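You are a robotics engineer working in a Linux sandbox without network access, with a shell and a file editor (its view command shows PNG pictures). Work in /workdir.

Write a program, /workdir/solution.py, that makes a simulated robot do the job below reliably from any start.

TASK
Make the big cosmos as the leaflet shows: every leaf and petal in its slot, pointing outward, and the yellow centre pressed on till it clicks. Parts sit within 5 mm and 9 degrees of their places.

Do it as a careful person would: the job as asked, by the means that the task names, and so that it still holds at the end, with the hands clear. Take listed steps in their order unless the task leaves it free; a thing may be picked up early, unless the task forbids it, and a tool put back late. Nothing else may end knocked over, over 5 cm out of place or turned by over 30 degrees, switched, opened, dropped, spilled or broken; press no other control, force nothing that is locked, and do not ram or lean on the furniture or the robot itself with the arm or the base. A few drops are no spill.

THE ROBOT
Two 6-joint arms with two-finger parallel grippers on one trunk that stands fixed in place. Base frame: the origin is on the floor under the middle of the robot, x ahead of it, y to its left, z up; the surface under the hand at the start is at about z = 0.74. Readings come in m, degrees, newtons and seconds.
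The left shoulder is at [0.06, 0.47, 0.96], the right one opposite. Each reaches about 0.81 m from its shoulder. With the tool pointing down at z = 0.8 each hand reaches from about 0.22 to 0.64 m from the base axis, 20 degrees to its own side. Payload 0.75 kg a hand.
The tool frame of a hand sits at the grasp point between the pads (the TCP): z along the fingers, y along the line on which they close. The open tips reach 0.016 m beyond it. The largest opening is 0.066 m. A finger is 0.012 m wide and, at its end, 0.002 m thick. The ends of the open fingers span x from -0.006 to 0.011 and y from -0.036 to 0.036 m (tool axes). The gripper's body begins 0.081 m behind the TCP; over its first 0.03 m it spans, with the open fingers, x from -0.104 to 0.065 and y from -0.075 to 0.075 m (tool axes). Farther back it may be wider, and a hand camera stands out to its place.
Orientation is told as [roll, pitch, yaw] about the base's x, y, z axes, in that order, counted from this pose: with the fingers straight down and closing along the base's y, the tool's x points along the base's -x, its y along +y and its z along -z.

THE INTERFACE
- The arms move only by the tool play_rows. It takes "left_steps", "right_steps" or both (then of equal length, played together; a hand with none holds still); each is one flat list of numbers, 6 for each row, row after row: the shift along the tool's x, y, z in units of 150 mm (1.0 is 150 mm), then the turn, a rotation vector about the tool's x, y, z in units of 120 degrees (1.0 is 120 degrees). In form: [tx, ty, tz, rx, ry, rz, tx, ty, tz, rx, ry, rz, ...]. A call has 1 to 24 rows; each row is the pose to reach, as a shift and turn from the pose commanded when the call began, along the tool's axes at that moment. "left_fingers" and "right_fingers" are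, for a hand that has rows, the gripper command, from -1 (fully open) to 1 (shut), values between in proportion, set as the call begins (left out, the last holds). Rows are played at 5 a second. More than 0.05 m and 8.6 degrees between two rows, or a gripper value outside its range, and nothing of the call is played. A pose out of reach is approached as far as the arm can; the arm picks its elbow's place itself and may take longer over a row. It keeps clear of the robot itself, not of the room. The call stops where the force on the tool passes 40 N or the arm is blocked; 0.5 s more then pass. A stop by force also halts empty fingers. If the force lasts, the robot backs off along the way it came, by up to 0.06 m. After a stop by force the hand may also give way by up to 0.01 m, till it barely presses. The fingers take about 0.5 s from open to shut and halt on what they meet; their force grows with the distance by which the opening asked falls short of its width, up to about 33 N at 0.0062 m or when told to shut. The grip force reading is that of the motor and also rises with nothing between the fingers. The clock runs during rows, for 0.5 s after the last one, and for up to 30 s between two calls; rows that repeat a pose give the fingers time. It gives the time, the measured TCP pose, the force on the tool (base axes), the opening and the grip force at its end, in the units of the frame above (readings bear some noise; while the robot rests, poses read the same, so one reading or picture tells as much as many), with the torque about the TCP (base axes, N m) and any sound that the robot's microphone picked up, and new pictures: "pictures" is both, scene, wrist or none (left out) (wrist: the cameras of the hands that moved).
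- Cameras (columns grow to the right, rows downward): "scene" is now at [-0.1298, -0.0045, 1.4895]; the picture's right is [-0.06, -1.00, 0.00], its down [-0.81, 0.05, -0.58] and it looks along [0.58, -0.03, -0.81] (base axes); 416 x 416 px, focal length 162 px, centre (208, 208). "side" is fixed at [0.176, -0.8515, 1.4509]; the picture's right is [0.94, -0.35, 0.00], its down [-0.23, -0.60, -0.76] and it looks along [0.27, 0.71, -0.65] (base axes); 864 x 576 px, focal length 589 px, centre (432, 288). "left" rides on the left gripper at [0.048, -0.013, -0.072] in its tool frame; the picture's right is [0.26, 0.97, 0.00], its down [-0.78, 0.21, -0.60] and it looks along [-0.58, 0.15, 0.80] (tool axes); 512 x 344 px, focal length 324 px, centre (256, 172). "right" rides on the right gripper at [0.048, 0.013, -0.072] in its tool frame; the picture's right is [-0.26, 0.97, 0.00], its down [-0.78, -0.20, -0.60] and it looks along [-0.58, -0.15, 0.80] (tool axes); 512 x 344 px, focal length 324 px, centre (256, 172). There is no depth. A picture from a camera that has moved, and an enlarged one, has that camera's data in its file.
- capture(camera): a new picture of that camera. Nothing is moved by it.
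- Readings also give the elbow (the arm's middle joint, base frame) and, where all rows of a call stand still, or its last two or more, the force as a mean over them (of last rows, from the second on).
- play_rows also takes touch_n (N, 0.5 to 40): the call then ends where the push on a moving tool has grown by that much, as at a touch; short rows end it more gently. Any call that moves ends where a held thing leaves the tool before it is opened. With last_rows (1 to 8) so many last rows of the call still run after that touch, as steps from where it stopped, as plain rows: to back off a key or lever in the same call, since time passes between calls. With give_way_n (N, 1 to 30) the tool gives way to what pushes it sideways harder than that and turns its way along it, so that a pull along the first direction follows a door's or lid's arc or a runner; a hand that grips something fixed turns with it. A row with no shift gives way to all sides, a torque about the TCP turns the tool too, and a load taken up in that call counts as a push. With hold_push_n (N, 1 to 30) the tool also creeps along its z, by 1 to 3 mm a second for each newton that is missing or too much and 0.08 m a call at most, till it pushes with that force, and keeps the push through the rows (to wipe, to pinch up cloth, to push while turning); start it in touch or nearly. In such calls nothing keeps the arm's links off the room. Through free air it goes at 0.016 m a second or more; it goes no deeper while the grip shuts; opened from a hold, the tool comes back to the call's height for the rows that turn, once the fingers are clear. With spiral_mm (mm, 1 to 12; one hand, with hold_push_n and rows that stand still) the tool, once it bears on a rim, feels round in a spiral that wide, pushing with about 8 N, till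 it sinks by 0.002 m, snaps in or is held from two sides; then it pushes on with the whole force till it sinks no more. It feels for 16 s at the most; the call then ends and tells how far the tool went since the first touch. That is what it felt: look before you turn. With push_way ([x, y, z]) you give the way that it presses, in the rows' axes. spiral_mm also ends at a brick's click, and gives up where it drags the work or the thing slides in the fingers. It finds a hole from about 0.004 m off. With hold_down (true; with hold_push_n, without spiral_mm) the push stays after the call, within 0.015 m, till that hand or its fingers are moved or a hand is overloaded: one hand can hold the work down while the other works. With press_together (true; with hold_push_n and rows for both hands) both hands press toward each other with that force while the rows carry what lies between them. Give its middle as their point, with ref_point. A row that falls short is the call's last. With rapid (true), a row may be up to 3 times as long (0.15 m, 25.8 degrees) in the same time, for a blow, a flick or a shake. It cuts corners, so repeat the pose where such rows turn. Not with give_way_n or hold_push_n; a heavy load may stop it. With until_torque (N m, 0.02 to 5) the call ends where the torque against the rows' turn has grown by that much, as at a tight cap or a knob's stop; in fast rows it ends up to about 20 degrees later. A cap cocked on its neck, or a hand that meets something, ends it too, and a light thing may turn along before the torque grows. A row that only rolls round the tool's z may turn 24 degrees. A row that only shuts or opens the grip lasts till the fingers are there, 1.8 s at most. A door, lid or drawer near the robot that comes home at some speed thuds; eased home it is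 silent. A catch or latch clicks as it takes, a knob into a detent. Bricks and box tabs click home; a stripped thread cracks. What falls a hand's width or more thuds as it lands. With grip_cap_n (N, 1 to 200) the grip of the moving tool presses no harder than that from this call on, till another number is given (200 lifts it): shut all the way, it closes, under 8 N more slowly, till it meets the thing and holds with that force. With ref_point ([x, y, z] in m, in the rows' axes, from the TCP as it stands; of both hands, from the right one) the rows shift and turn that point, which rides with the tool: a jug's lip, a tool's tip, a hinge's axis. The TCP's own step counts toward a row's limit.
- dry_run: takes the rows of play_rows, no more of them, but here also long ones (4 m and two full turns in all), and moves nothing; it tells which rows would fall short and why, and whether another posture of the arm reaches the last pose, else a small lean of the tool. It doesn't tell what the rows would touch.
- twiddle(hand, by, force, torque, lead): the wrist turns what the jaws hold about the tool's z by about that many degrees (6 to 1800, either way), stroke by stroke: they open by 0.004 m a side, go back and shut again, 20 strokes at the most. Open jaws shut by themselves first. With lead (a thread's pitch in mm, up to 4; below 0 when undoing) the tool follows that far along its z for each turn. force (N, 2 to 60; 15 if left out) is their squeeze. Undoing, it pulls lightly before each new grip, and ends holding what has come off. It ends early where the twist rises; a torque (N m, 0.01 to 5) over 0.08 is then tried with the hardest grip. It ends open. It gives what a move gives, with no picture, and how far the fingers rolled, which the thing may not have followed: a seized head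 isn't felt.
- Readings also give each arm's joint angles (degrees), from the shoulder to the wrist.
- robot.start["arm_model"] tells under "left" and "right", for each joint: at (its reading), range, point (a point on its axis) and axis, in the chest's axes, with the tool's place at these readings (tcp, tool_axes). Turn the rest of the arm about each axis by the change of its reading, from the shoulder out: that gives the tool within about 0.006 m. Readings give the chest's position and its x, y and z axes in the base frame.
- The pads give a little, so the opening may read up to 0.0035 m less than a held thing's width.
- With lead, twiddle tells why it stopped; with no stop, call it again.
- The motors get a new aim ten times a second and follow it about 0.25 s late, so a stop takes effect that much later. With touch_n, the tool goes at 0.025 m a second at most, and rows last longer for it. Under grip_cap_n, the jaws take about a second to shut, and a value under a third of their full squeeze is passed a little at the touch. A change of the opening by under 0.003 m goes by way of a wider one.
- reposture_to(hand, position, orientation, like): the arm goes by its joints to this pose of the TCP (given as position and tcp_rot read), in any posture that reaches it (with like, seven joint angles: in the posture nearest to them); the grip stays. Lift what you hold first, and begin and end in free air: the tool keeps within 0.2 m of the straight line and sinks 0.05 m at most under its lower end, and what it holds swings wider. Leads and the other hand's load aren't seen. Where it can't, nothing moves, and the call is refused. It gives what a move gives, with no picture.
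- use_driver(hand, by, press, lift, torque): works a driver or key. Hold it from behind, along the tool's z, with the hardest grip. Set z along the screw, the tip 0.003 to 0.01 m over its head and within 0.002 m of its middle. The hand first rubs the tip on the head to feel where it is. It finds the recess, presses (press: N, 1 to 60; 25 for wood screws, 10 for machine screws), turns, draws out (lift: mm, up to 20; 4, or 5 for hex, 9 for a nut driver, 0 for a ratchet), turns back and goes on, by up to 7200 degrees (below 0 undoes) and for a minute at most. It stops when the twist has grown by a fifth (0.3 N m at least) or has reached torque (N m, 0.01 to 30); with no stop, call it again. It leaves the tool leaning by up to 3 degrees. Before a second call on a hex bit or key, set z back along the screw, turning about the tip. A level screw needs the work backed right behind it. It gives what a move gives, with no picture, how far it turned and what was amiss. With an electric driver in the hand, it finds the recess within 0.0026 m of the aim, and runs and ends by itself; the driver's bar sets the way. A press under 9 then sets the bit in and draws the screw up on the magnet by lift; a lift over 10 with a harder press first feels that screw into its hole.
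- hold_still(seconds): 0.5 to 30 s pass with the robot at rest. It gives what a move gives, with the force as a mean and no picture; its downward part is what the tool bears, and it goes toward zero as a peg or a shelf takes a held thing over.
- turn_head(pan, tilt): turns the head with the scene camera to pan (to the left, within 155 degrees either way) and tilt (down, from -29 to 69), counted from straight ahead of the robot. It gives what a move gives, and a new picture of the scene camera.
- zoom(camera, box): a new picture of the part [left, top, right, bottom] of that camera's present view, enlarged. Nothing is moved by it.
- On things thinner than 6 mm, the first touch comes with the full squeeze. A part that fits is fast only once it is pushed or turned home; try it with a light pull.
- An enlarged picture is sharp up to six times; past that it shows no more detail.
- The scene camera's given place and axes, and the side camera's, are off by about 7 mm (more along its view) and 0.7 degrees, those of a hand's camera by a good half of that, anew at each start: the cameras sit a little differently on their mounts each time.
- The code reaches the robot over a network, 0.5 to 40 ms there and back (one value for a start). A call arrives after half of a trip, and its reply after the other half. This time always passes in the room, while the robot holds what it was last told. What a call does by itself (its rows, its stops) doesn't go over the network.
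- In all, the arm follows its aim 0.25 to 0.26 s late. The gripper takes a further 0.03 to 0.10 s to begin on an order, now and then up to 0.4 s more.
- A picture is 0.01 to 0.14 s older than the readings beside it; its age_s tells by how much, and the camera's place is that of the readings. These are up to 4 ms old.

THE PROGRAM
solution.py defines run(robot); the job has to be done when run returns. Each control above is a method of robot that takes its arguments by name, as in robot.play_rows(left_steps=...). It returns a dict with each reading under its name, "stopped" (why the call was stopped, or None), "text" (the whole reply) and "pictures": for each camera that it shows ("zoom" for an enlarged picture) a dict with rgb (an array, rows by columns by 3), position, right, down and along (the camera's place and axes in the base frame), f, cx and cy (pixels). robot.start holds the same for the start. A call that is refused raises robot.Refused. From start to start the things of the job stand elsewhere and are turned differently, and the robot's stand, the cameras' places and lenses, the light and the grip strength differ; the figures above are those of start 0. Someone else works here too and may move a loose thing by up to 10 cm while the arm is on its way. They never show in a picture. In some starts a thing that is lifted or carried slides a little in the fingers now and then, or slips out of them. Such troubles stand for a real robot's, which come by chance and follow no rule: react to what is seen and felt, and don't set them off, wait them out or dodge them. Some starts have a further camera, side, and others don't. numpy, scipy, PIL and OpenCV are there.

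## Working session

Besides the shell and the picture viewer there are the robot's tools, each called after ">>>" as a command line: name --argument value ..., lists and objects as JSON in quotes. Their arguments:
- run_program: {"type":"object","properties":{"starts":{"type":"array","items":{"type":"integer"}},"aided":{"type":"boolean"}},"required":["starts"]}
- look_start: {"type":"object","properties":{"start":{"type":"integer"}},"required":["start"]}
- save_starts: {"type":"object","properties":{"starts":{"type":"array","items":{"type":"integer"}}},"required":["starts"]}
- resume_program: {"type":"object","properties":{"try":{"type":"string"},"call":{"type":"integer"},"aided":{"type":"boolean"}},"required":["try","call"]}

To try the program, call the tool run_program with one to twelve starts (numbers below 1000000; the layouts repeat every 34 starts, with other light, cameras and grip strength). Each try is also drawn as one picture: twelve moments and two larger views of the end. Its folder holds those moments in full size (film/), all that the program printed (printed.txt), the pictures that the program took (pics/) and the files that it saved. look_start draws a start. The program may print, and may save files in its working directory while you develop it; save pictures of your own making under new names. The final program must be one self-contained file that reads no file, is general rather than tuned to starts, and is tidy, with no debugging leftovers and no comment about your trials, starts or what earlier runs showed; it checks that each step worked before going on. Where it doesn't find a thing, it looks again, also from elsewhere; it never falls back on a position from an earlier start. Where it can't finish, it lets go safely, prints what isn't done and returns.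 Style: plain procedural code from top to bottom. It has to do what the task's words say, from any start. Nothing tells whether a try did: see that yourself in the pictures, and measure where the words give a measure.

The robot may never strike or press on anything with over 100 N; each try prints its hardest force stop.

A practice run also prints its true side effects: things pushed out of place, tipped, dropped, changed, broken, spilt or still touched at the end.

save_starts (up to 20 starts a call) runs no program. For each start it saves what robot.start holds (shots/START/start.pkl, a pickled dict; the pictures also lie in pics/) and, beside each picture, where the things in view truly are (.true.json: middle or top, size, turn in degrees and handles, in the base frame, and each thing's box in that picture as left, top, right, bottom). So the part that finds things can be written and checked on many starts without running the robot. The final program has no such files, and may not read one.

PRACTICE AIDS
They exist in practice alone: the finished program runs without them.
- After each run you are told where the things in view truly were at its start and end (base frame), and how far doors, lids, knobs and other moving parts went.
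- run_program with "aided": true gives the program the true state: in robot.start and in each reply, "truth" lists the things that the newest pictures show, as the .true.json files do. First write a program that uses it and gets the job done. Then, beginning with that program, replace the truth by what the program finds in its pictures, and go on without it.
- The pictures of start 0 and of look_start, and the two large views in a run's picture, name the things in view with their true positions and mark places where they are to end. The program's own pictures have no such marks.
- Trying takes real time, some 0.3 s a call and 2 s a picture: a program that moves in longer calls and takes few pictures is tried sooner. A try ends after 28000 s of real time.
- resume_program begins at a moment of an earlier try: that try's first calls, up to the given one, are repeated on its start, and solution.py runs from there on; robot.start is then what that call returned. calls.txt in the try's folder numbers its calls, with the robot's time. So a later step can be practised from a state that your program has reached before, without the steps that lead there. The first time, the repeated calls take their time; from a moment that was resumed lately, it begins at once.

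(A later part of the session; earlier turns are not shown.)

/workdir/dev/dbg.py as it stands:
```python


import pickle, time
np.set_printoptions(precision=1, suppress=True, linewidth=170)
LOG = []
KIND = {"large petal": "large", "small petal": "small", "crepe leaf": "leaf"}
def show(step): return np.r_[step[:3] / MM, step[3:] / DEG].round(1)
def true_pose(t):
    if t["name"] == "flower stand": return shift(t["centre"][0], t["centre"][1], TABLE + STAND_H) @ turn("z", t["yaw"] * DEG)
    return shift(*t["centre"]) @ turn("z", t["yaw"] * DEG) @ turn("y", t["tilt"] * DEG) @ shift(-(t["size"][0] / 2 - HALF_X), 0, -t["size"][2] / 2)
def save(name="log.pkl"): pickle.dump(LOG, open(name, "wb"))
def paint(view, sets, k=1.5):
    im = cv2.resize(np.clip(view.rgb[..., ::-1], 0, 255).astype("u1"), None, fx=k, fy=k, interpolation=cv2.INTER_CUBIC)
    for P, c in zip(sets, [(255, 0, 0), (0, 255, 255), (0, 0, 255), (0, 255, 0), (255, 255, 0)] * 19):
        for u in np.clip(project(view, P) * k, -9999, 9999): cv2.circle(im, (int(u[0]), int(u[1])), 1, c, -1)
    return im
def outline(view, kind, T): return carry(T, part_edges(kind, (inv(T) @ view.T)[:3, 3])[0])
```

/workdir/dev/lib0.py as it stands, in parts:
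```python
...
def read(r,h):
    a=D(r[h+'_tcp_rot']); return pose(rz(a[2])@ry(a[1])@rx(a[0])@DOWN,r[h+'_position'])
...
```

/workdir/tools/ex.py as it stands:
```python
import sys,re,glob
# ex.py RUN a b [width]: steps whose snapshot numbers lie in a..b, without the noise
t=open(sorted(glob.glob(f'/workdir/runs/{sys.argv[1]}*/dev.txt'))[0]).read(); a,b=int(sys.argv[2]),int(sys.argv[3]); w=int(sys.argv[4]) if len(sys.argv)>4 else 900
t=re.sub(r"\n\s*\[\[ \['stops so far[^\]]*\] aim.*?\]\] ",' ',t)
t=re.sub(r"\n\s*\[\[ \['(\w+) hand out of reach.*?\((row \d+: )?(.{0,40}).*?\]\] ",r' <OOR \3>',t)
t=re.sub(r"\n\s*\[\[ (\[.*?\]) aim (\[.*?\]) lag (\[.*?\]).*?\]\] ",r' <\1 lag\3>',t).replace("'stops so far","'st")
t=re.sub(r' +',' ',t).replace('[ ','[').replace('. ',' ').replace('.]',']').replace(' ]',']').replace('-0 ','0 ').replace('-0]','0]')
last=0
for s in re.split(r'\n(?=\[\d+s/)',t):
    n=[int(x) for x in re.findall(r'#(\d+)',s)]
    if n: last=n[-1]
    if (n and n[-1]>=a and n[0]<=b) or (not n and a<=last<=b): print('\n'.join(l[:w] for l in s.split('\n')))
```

View /workdir/tmp/a.png

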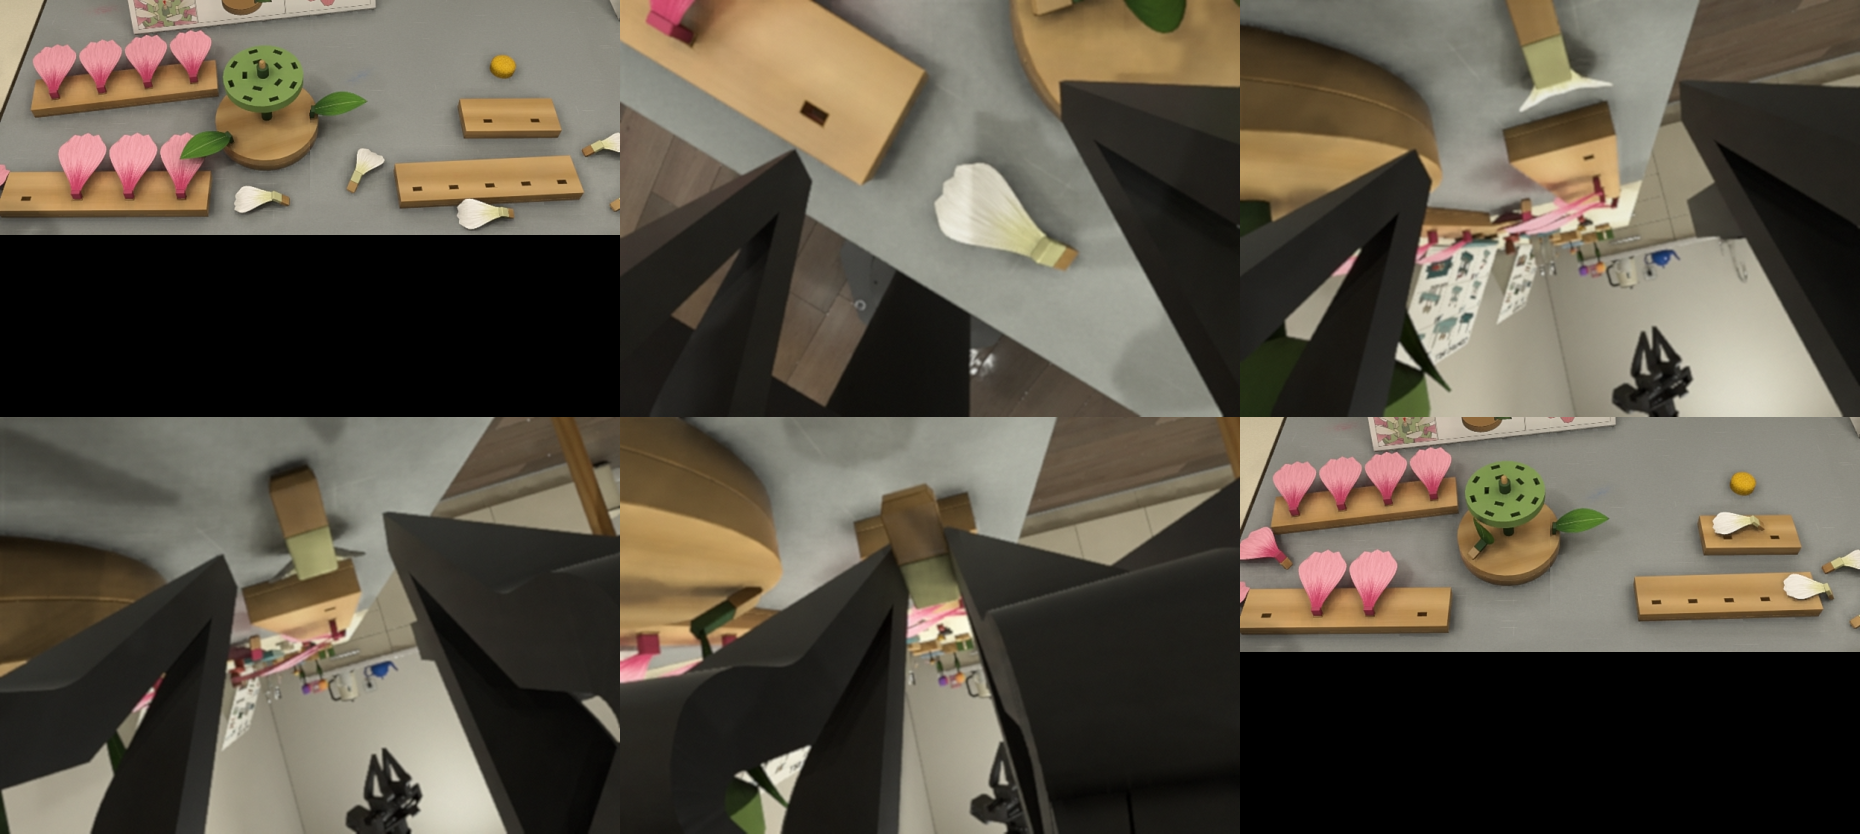

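```bash
cd /workdir; sed -i "s/\[\[ \['stops so far: [0-9]*'\] aim[^]]*\] lag[^]]*\] sag[^]]*\] \]\]//g; s/, 'stops so far: [0-9]*'//" runs/027_start1[34]/dev.txt; python - <<'E'
import re
for s in (13,14):
    p=f'/workdir/runs/027_start{s}/dev.txt'; t=open(p).read(); open(p,'w').write(re.sub(r'\n {6}(?= )','',t))
E
python tools/ex.py 027_start14 137 192 400 | cut -c1-400
```

```text
[1068s/683] INSERT large 7 w0.579 held #132 1.0 d [0.1 0.2 -0.3 0] stand #133 0.73 [2.2 0.3 1.9 0.2] tw[3.7 -0.2 -2.1] held #134 1.0 d [0.1 -0.2 -0.1 0] stand #136 0.86 [-1.8 0.4 0.1 -0.1] 
 PUSH from [-1.3 -1.5 8.5] T[-2.6 -1 9.2 0 1 0] sunk [-1 -0.4 0.3] 3x held #137 0.68 d [0.5 0 0.1 -0.3] => True [-1.4 -0.1 -14.4] T[-0.4 -0.1 -14.5 0 0 0] stand #138 0.81 [0.1 0.3 0.3 0] SEAT #139 [0.92, 0.91, 0.4, 0.46] proud 0.2 T[-1 0.3 0.5 0 4 0] @471
[1114s/711] SLIDE to [394 -24] -8 stand #140 0.87 [1.8 -2.5 -1 0] tw[1.8 -0.5 -0.2] stand #141 0.84 [0.6 -0.2 1.7 0.2] tw[1.9 -0.2 -0.3] at [0.1 0.2 -1] shut15.6 
[1176s/759] SURVEY #142 stand [393 -27] -10 la0.98 la0.95 sm1.00 sm0.99 sm0.95 sm0.88 sm0.86 ce0.87 in: la [7 9 9 9 9 8] in: le [4 9] @494
[1179s/759] TAKE left large [349 423] up[-45 0 88] grip8 -34[-1.5 0 20] askew0 cost0.08 w0.279 see #143 [0.81] [-4 -6 -2 1 -2 0] fol #144 0.94 [-1 4 2 0 2 0] fol #145 0.96 [1 0 -1 0 0 0] at [1 0.5 0.3] shut10.7 held #146 0.91 -33[-2.8 0.1 20] d [-0.2 0.7 1 -0.6] @507
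[1201s/780] INSERT large 6 w0.562 held #147 0.79 d [-0.1 0 -0.2 0.1] stand #148 0.75 [0.9 -8 7 0.2] tw[2.8 0.7 -1.9] held #149 0.77 d [0.1 -0.1 0.1 -0.1] stand #151 0.49 [0.2 0.3 -0.2 0.2] 
 PUSH from [0.3 -0.3 9] T[-1.1 -0.6 10 0 2 -1] sunk [-0.3 -0.6 -2.9] 5x held #152 0.68 d [-0.9 0 -8.1 6] => False [-2.9 1 -8.7] T[-0.7 0.2 -13.8 0 1 0] 
[1235s/801] SET DOWN risk0.0 <[] lag[-0.8 1.3 0 3 -1.4 -3.3]>
 !! the left arm was stopped: stopped in row 4 (left hand): the force on the tool passed its limit at 40 N (the readings are from after the stop); the commanded pose is now the measured one [0.81] {'stand': 0.49, 'part': 0.36, 'track': 1.78} #153 
[1266s/821] SURVEY #154 stand [393 -26] -10 la0.93 sm1.01 sm0.98 sm0.96 sm0.96 sm0.83 ce0.88 in: la [8 9 9 9 9 8] in: le [4 9] @537
[1266s/821] SET DOWN risk0.0 
 !! the left arm was stopped: stopped in row 4 (left hand): the force on the tool passed its limit at 40 N (the readings are from after the stop); the commanded pose is now the measured one [0.88] {'stand': 0.92, 'part': 0.65, 'track': 2.24} #155 
[1296s/842] SURVEY #156 stand [393 -26] -10 la0.94 sm1.00 sm0.99 sm0.98 sm0.94 sm0.85 ce0.87 in: la [8 9 9 9 9 8] in: le [4 9] @547
[1296s/842] SET DOWN risk0.0 [300 450 741] 90 @555
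[1319s/860] TAKE left large [300 450] up[-45 0 89] grip8 -34[-1.5 0 20] askew0 cost0.15 w0.243 see #157 [1.01] [7 -4 2 0 1 2] fol #158 0.88 [-4 0 -2 0 0 0] fol #159 0.96 [0 1 -1 0 0 0] at [0.8 -0.2 -0.6] shut10.7 held #160 0.82 -33[-1.7 -0.1 20.1] d [-0.6 0.1 -0.2 -0.7] @567
[1337s/877] INSERT large 0 w0.557 held #161 0.77 d [-0.2 0.3 0.7 -0.3] stand #162 0.71 [-5.4 3.6 -9.2 0.2] tw[2.7 0.1 -2.3] held #163 0.75 d [-0.5 0.3 1.4 -0.6] stand #165 0.63 [1.3 -0.4 0.8 0.1] 
 PUSH from [-0.5 -0.1 6.7] T[-4.9 -1.5 11 0 2 0] sunk [-0.9 0.4 -2.3] 2x => False [1 -0.9 -4.7] T[-3.9 -1.3 -1 0 2 0] held #166 0.82 d [0.2 0.2 -0.4 0.4] stand #168 0.58 [0.1 0 0.4 -0.1] 
 PUSH from [0.3 1.4 7.8] T[-3.6 0 10.8 0 3 1] sunk [-2.1 0.5 -3.5] 6x => False [0 -0.3 -4.9] T[-3.9 -1.3 0 0 2 0] held #169 0.8 d [0.1 0 -0.1 0.1] stand #171 0.59 [-0.3 0 0.3 0] 
 PUSH from [-0.4 -0.5 11.3] T[-4.3 -1.3 15.8 0 3 0] sunk [-1.1 1.2 -4.6] 6x => False [1.6 -0.7 -5.1] T[-3.1 -2.2 -0.2 0 3 0] held #172 0.83 d [0.1 0 -0.1 0.4] stand #174 0.49 [0.1 -0.4 -0.1 0] 
 PUSH from [-1.7 0.5 6.3] T[-5.8 -0.5 10.5 0 4 0] sunk [-0.2 0.2 -1.3] 8x => False [3.1 -0.6 -5.2] T[-2.1 -1.2 -0.2 0 3 1] held #175 0.82 d [0.2 0 -0.3 0.6] stand #177 0.57 [0.8 0.2 -0.1 -0.4] 
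 PUSH from [-1.8 -0.4 11.5] T[-4.6 -0.6 16.5 0 4 1] sunk [-0.2 -0.8 -0.4] 7x => False [1.3 -0.5 -4.8] T[-2.5 -1.6 -1 0 2 0] held #178 0.82 d [0 0.1 0.1 0.3] stand #180 0.56 [0.1 0 -0.8 0] 
 PUSH from [0.3 -0.4 11.7] T[-3.3 -0.4 13.8 0 3 1] sunk [-1.2 -1.1 -3.8] 7x => False [2.3 -2.8 -4] T[-1.1 -4.2 0 0 2 1] held #181 0.85 d [0.1 -0.1 -0.3 0.2] stand #183 0.55 [-0.2 -0.2 0.7 0] 
 PUSH from [1.1 0.7 11.4] T[-2.3 -0.3 14.8 0 3 1] sunk [-3.6 0.3 -3.2] 3x => False [-0.9 0.1 -4.5] T[-4.7 -1.8 0 0 2 1] held #184 0.82 d [0 0 0 0] stand #186 0.48 [0.3 0.2 -0.1 0] 
 PUSH from [-0.1 -0.3 10.6] T[-3.1 -1.4 13.8 0 3 1] sunk [1.5 1.2 -4] 3x held #187 0.6 d [0.2 0.1 0 -0.1] => True [3.2 1 -17.8] T[-0.1 -0.9 -13.2 0 3 1] stand #188 0.69 [-0.5 0.6 -0.2 -0.4] SEAT #189 [0.99, 0.58, 0.28, 0.36] proud -0.6 T[-0.5 -0.1 0.5 0 4 0] @691
[1507s/967] TAKE left large [297 325] up[-45 -23 85] grip8 -34[-1.5 0 20] askew10 cost0.42 w0.266 see #190 [0.92, 0.11] [1 -5 2 1 1 1] fol #191 0.84 [-4 1 -2 0 0 0] fol #192 0.76 [0 1 0 0 0 0] at [0.1 0.3 -0.3] shut10.9 held #193 0.84 -32[-3.9 0.2 20.2] d [-2.3 -0.2 1.4 -2] @704
```

```bash
cd /workdir; wc -l src/*.py; cat mk.sh; ls; ls runs | tail -20; free -m
```

```text
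  125 src/a_geom.py
  168 src/b_model.py
  369 src/c_vision.py
  195 src/d_motion.py
  175 src/e_world.py
  435 src/f_plan.py
  374 src/g_act.py
  120 src/h_run.py
 1961 total
#!/bin/bash
# usage: mk.sh experiment.py : builds solution.py from src + debug helpers + experiment
cd /workdir; cat src/*.py dev/dbg.py "$@" > solution.py; python -m py_compile solution.py
__pycache__
dev
mk.sh
pics
runs
shots
solution.py
src
src_025
src_026
src_before_ctx
start0
tmp
tools
025_start1
025_start10
025_start7
025_start8
025_start9
026_start1
026_start10
026_start2
026_start5
026_start8
026_start9
027_start11
027_start12
027_start13
027_start14
027_start15
027_start3
027_start4
027_start6
027_start7
               total        used        free      shared  buff/cache   available
Mem:            3987         361        3612          13         252        3625
Swap:              0           0           0
```

```bash
cd /workdir; cat src/a_geom.py src/b_model.py
```

```text
from types import SimpleNamespace as Record

import cv2
import numpy as np
from scipy import ndimage
from scipy.spatial.transform import Rotation

MM = 0.001
DEG = np.pi / 180
TABLE = 0.74
UP = np.array([0.0, 0.0, 1.0])
DOWN = np.diag([-1.0, 1.0, -1.0, 1.0])
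RANDOM = np.random.default_rng(0)


class Trouble(Exception):
    """A step did not go as planned."""


# ---------------------------------------------------------------- poses (4 x 4, stackable)

def shift(x=0.0, y=0.0, z=0.0):
    x, y, z = np.broadcast_arrays(x, y, z)
    T = np.tile(np.eye(4), x.shape + (1, 1))
    T[..., :3, 3] = np.stack([x, y, z], -1)
    return T


def turn(axis, angle):
    i, j = {"x": (1, 2), "y": (2, 0), "z": (0, 1)}[axis]
    T = np.tile(np.eye(4), np.shape(angle) + (1, 1))
    T[..., i, i] = T[..., j, j] = np.cos(angle)
    T[..., j, i], T[..., i, j] = np.sin(angle), -np.sin(angle)
    return T


def inv(T):
    return np.linalg.inv(T)


def carry(T, points):
    """Points (n x 3) as the pose or poses T carry them."""
    return points @ np.swapaxes(T[..., :3, :3], -1, -2) + T[..., None, :3, 3]


def nudged(T, step):
    """T shifted by step[:3] and turned about its own origin by step[3:], in the outer axes."""
    step = np.asarray(step, float)
    out = np.broadcast_to(T, np.broadcast_shapes(T.shape, step.shape[:-1] + (4, 4))).copy()
    out[..., :3, 3] += step[..., :3]
    if step.shape[-1] == 6:
        out[..., :3, :3] = Rotation.from_rotvec(step[..., 3:]).as_matrix() @ out[..., :3, :3]
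    return out


def raised(T, distance):
    return nudged(T, [0, 0, distance])


def drawn_back(T, distance):
    return T @ shift(0, 0, -distance)


def gap(A, B):
    """The step that nudges A onto B."""
    return np.r_[B[:3, 3] - A[:3, 3], Rotation.from_matrix(B[:3, :3] @ A[:3, :3].T).as_rotvec()]


def norm(v):
    return np.linalg.norm(v, axis=-1)


def grid(*axes):
    return [a.ravel() for a in np.meshgrid(*axes, indexing="ij")]


def heading(T):
    """Direction of a part's blade on the table, taken from its crosswise axis."""
    return np.arctan2(-T[..., 0, 1], T[..., 1, 1])


# ---------------------------------------------------------------- arm kinematics

UPPER, BEND, FORE, WRIST = np.hypot(0.0595, 0.3), np.arctan2(0.0595, 0.3), 0.3, 0.1998
JOINT_LOW = np.array([-170, -95, 16, -120, 13, -163]) * DEG
JOINT_HIGH = np.array([170, 67, 170, 120, 119, 163]) * DEG


def wrist_of(arm, T):
    return T[..., :3, 3] - WRIST * T[..., :3, 2] - arm.shoulder


def arm_frame(wrist):
    """The first three joint angles for a wrist place, and the forearm's axes."""
    elbow = np.arccos(np.clip((norm(wrist) ** 2 - UPPER ** 2 - FORE ** 2) / (2 * UPPER * FORE), -1, 1))
    waist = np.arctan2(wrist[..., 1], wrist[..., 0])
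    lift = (np.arctan2(norm(wrist[..., :2]), wrist[..., 2]) - BEND
            - np.arctan2(FORE * np.sin(elbow), UPPER + FORE * np.cos(elbow)))
    return [waist, lift, elbow + BEND], turn("z", waist) @ turn("y", lift + elbow + BEND)


def joints_for(arm, T):
    first, forearm = arm_frame(wrist_of(arm, T))
    M = np.swapaxes(forearm, -1, -2) @ T
    return np.stack(first + [np.arctan2(M[..., 1, 2], M[..., 0, 2]), np.arccos(np.clip(M[..., 2, 2], -1, 1)),
                             np.arctan2(M[..., 2, 1], -M[..., 2, 0])], -1)


def tool_at(arm, wrist, last):
    """The tool's pose for a wrist place and the last three joint angles."""
    T = arm_frame(wrist)[1] @ turn("z", last[..., 0]) @ turn("y", last[..., 1]) @ turn("z", last[..., 2])
    T[..., :3, 3] = arm.shoulder + wrist + WRIST * T[..., :3, 2]
    return T


def tool_for(arm, q):
    lift, fold = q[..., 1] + BEND, q[..., 1] + q[..., 2]
    radius, z = UPPER * np.sin(lift) + FORE * np.sin(fold), UPPER * np.cos(lift) + FORE * np.cos(fold)
    return tool_at(arm, np.stack([radius * np.cos(q[..., 0]), radius * np.sin(q[..., 0]), z], -1), q[..., 3:])


def joint_room(arm, T):
    """How far the joints stay from their limits."""
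    q = joints_for(arm, T)
    return np.minimum(q - JOINT_LOW, JOINT_HIGH - q).min(-1)


# ---------------------------------------------------------------- shapes

def box(xs, ys, zs):
    """All points with these coordinates, which are given in mm."""
    return np.c_[tuple(grid(xs, ys, zs))] * MM


def arc(radius, z, angles):
    c, s = np.cos(angles), np.sin(angles)
    return np.c_[radius * c, radius * s, z + 0 * c], np.c_[-s, c, 0 * c]


def rings(*profile, count=36):
    """Points round the z axis for each (radius, z) in mm."""
    return np.vstack([arc(radius * MM, z * MM, np.arange(count) * 2 * np.pi / count)[0] for radius, z in profile])


def mirrored(points):
    return np.vstack([points, points * [1, -1, 1]])


# A leaf or petal has its origin under its tab, z along the tab and x toward the blade.
HALF_X, HALF_Y, CHAMFER, TAB, COLLAR = 2.9 * MM, 5.9 * MM, 3 * MM, 16 * MM, 29.9 * MM
RIMS = {  # one half of each blade's rim, in mm
    "large": [(3.1, 6.4, 28.3), (9.1, 8.4, 30.3), (16.2, 12.1, 32.6), (24.5, 17.4, 35.5), (34.8, 24.1, 38.9),
              (42.2, 28.5, 41.3), (50.2, 31.8, 43.6), (56.8, 32.4, 45.2), (62.5, 31.1, 46.1), (71.5, 24.3, 46.3),
              (82.6, 17, 46.5), (83.1, 12.7, 45), (82.6, 8.5, 43.4), (87.8, 0, 44.6)],
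    "small": [(3.6, 6.5, 29.7), (6.6, 7.4, 32.3), (12.2, 10.2, 36.9), (16.3, 12.6, 40.1), (20.9, 15.4, 43.6),
              (25, 17.6, 46.6), (29.3, 19.3, 49.4), (33.6, 19.8, 51.9), (37.3, 18.9, 53.6), (45.1, 13.3, 55.1),
              (48.5, 10.7, 55.5), (48.8, 8, 54.4), (48.5, 5.3, 53.5), (51.6, 0, 54.2)],
    "leaf": [(2.2, 6.4, 30.8), (8.5, 12.2, 34.4), (16.9, 16.9, 38.7), (25.8, 19.7, 42.9), (32.9, 20.4, 45.7),
             (39.2, 20, 47.9), (45.4, 18.6, 49.7), (52.3, 16, 51.2), (60.8, 11.7, 52.3), (69, 6.2, 52.5),
             (76.7, 0, 52.5)]}
RIMS = {kind: np.array(rim) * MM for kind, rim in RIMS.items()}
BLADES = {kind: np.polyfit(rim[:-2, 0], rim[:-2, 2], 1) for kind, rim in RIMS.items()}  # z as a line in x
LYING = {"large": 27 * DEG, "small": 47 * DEG, "leaf": 34 * DEG, "centre": 0.0}  # tilt when resting on the table
FALLEN = {"large": (31, 63, 194), "small": (40, 67, 211), "leaf": (45, 60, 204)}  # keeled over, on its side, its back
HEAD = shift(0, 0, COLLAR)

# The yellow centre has its origin in the middle of its flat underside.
DOME = rings((19.3, 0), (19.3, 13.5), (15.3, 18.2), (8, 21.5), (1, 22.6))

PIECES = {kind: [box((-2.9, 2.9), (-5.9, 5.9), heights) for heights in ((0, 16), (16, 30))]
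          + [mirrored(rim[k:k + 2]) for k in range(len(rim) - 1)] for kind, rim in RIMS.items()}
PIECES["centre"] = [DOME]
BODY = {kind: np.vstack([PIECES[kind][0], mirrored(rim), rim * [1, 0, 1]]) for kind, rim in RIMS.items()}
BODY["centre"] = rings((19.3, 0), (18, 16), count=12)

# The stand has its origin in the middle of the green disc's top.
DISC_R, DISC_H, BOSS_R, PEG_H = 54 * MM, 14 * MM, 8 * MM, 27 * MM
BASE_R, BASE_TOP, STAND_H, RACK_H = 75 * MM, -95 * MM, 125 * MM, 20 * MM
BASE, STEM, DISC = rings((75, -125), (75, -95)), rings((8, -95), (8, 29)), rings((54, 0), (54, -14), (10, -30))
BOSS, PEG = rings((8, 0), (8, 17), count=24), rings((3.9, 17), (3.9, 24.5), (2.6, 27), count=16)
SLOT_X, SLOT_Y, DEPTH, PEG_DEPTH = 3.3 * MM, 6.3 * MM, 14 * MM, 9.5 * MM
SLOTS = {"leaf": turn("z", np.array([-20, -160]) * DEG) @ shift(66 * MM, 0, BASE_TOP),  # in the leaflet's order
         "large": turn("z", np.arange(0, 360, 45) * DEG) @ shift(45 * MM),
         "small": turn("z", np.arange(18, 360, 72) * DEG) @ shift(25 * MM),
         "centre": shift(0, 0, [PEG_H])}
SEATS = {kind: slots @ shift(0, 0, -PEG_DEPTH if kind == "centre" else -DEPTH) for kind, slots in SLOTS.items()}
SLUMP = shift(-0.55 * MM) @ turn("y", 3.7 * DEG)  # a seated part leans outward as far as its slot lets it

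# The hand, in the tool frame. A finger's y counts from its inner face.
PAD = np.array([3.4, 0, 17]) * MM  # between the fingertips
FINGER = np.vstack([box((-1.5, 8.5), (0, 2.5), (17.4,)), box((-24, 22), (6, 28), (-45,)),
                    box((-24, 22), (8, 36), (-62,))])
FINGERTIP = np.vstack([box((-1.5, 8.5), (0, 2.5), (17,)), box((-5, 10.5), (1, 7), (7,)),
                       box((-9, 13), (2, 12), (-5,)), box((-14, 1, 16), (3, 18), (-20,))])
HAND = np.vstack([box((-20, 0, 22), (-38, -15, 15, 38), (-40,)), box((-20, 27), np.linspace(-75, 75, 7), (-68,)),
                  box((-20, 27), (-75, 75), (-100,)), box((-114, -88, -62, -40), (-22, 0, 22), (-90,)),
                  box((-114,), (-22, 0, 22), (-135,)), box((48, 68), (-26, 0, 26), (-68,)),
                  box((68,), (-26, 0, 26), (-94,)), rings((42, -150), (42, -220), count=8)])


def segments(pieces):
    """Sample points and their tangents along straight pieces (from, to, count)."""
    a, b, count = (np.repeat(column, [piece[2] for piece in pieces], 0) for column in zip(*pieces))
    along = (np.hstack([np.arange(piece[2]) for piece in pieces]) + 0.5) / count * 0.9 + 0.05
    return a + (b - a) * along[:, None], (b - a) / norm(b - a)[:, None]


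def finger_edges(opening):
    corners = np.array([(7.96, 0.24, 17.38), (-1.23, 0.1, 17.13), (-12.17, 3.08, -14),
                        (8.58, 2.48, 16.59), (14.88, 15.42, -14)]) * MM + [0, opening / 2, 0]
    return segments([(c[i], c[j], count) for c in (corners, corners * [1, -1, 1])
                     for i, j, count in ((0, 1, 4), (1, 2, 12), (3, 4, 10))])


def seen_from(eye, points):
    """Where the points show to an eye that looks at the origin, in units of its focal length."""
    rays = (points - eye) @ np.linalg.svd(eye[None])[2].T
    return rays[:, 1:] / np.maximum(abs(rays[:, :1]), 0.01)


def silhouette(points, eye):
    """The outline of a convex body from the place eye."""
    outline = points[cv2.convexHull(seen_from(eye, points).astype("f4"), returnPoints=False)[:, 0]]
    return segments([(a, b, 1 + int(norm(b - a) / 0.004)) for a, b in zip(outline, np.roll(outline, 1, 0))])


def unhidden(points, pieces, eye):
    """Which of the points no convex piece hides from the place eye."""
    def pixels(places):
        return np.clip(seen_from(eye, places) * 200 + 250, 0, 499).astype("i4")

    depths = np.full((500, 500), np.inf, "f4")
    for piece in sorted(pieces, key=lambda piece: -norm(piece - eye).max()):
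        cv2.fillConvexPoly(depths, cv2.convexHull(pixels(piece)), float(norm(piece - eye).max()))
    columns, rows = pixels(points).T
    return norm(points - eye) < cv2.erode(depths, np.ones((3, 3)))[rows, columns] + 2 * MM


OUTLINES = {kind: segments([(a, b, 3) for half in (rim, rim * [1, -1, 1]) for a, b in zip(half, half[1:])])
            for kind, rim in RIMS.items()}


def part_edges(kind, eye, with_tab=True):
    """The edges of a part that show from the place eye."""
    if kind == "centre":
        return silhouette(DOME, eye)
    corners = [(HALF_X, HALF_Y), (-HALF_X, HALF_Y), (-HALF_X, -HALF_Y), (HALF_X, -HALF_Y)]
    facing = [eye[1] > HALF_Y, eye[0] < -HALF_X, eye[1] < -HALF_Y, eye[0] > HALF_X]
    pieces = []
    for i, (c, d) in enumerate(zip(corners, corners[1:] + corners[:1])):
        if facing[i] != facing[i - 1]:
            pieces.append(((*c, TAB + MM), (*c, COLLAR - MM), 6))
            if with_tab:
                pieces.append(((*c, CHAMFER + MM), (*c, TAB - MM), 6))
        if facing[i]:
            pieces.append(((*c, TAB), (*d, TAB), 5))
            if with_tab:
                pieces.append(((*c, CHAMFER), (*d, CHAMFER), 5))
        elif i != 3:
            pieces.append(((*c, COLLAR), (*d, COLLAR), 4))
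    rim, (slope, level), (points, tangents) = RIMS[kind], BLADES[kind], segments(pieces)
    under, over = (p @ [-slope, 0, 1] - level for p in (points, eye))
    x, y, _ = (points + (eye - points) * (under / (under - over))[:, None]).T
    seen = (under * over > 0) | (abs(y) > np.interp(x, rim[:, 0], rim[:, 1], -1, -1) + MM)
    return np.vstack([points[seen], OUTLINES[kind][0]]), np.vstack([tangents[seen], OUTLINES[kind][1]])


def blade_points(kind, across, wider=0.0):
    rim = RIMS[kind][1:-1] + [0, wider, 0]
    return np.vstack([rim * [1, share, 1] for share in across])


INSIDE = {kind: blade_points(kind, (-0.8, -0.3, 0.3, 0.8)) for kind in RIMS}
AROUND = {kind: np.vstack([blade_points(kind, (1, -1), 5 * MM), rim[-1] + box((5,), (-8, 0, 8), (0,))])
          for kind, rim in RIMS.items()}
INSIDE["centre"], AROUND["centre"] = rings((6, 10), (15, 10), count=12), rings((29, 10), count=24)
MIDDLE = {kind: points.mean(0) for kind, points in INSIDE.items()}


def slot_edges(slots):
    points, tangents = segments(
        [((s * SLOT_X, -4.5 * MM, 0), (s * SLOT_X, 4.5 * MM, 0), 5) for s in (1, -1)]
        + [((-2 * MM, s * SLOT_Y, 0), (2 * MM, s * SLOT_Y, 0), 3) for s in (1, -1)])
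    return carry(slots, points).reshape(-1, 3), (tangents @ np.swapaxes(slots[:, :3, :3], 1, 2)).reshape(-1, 3)


def pieces_at(kind, T):
    return [carry(T, piece) for piece in PIECES[kind]]


def seated_pieces(stand, filled):
    return [piece for kind in SEATS for seat in SEATS[kind][filled[kind]]
            for piece in pieces_at(kind, stand @ seat @ SLUMP)]
```

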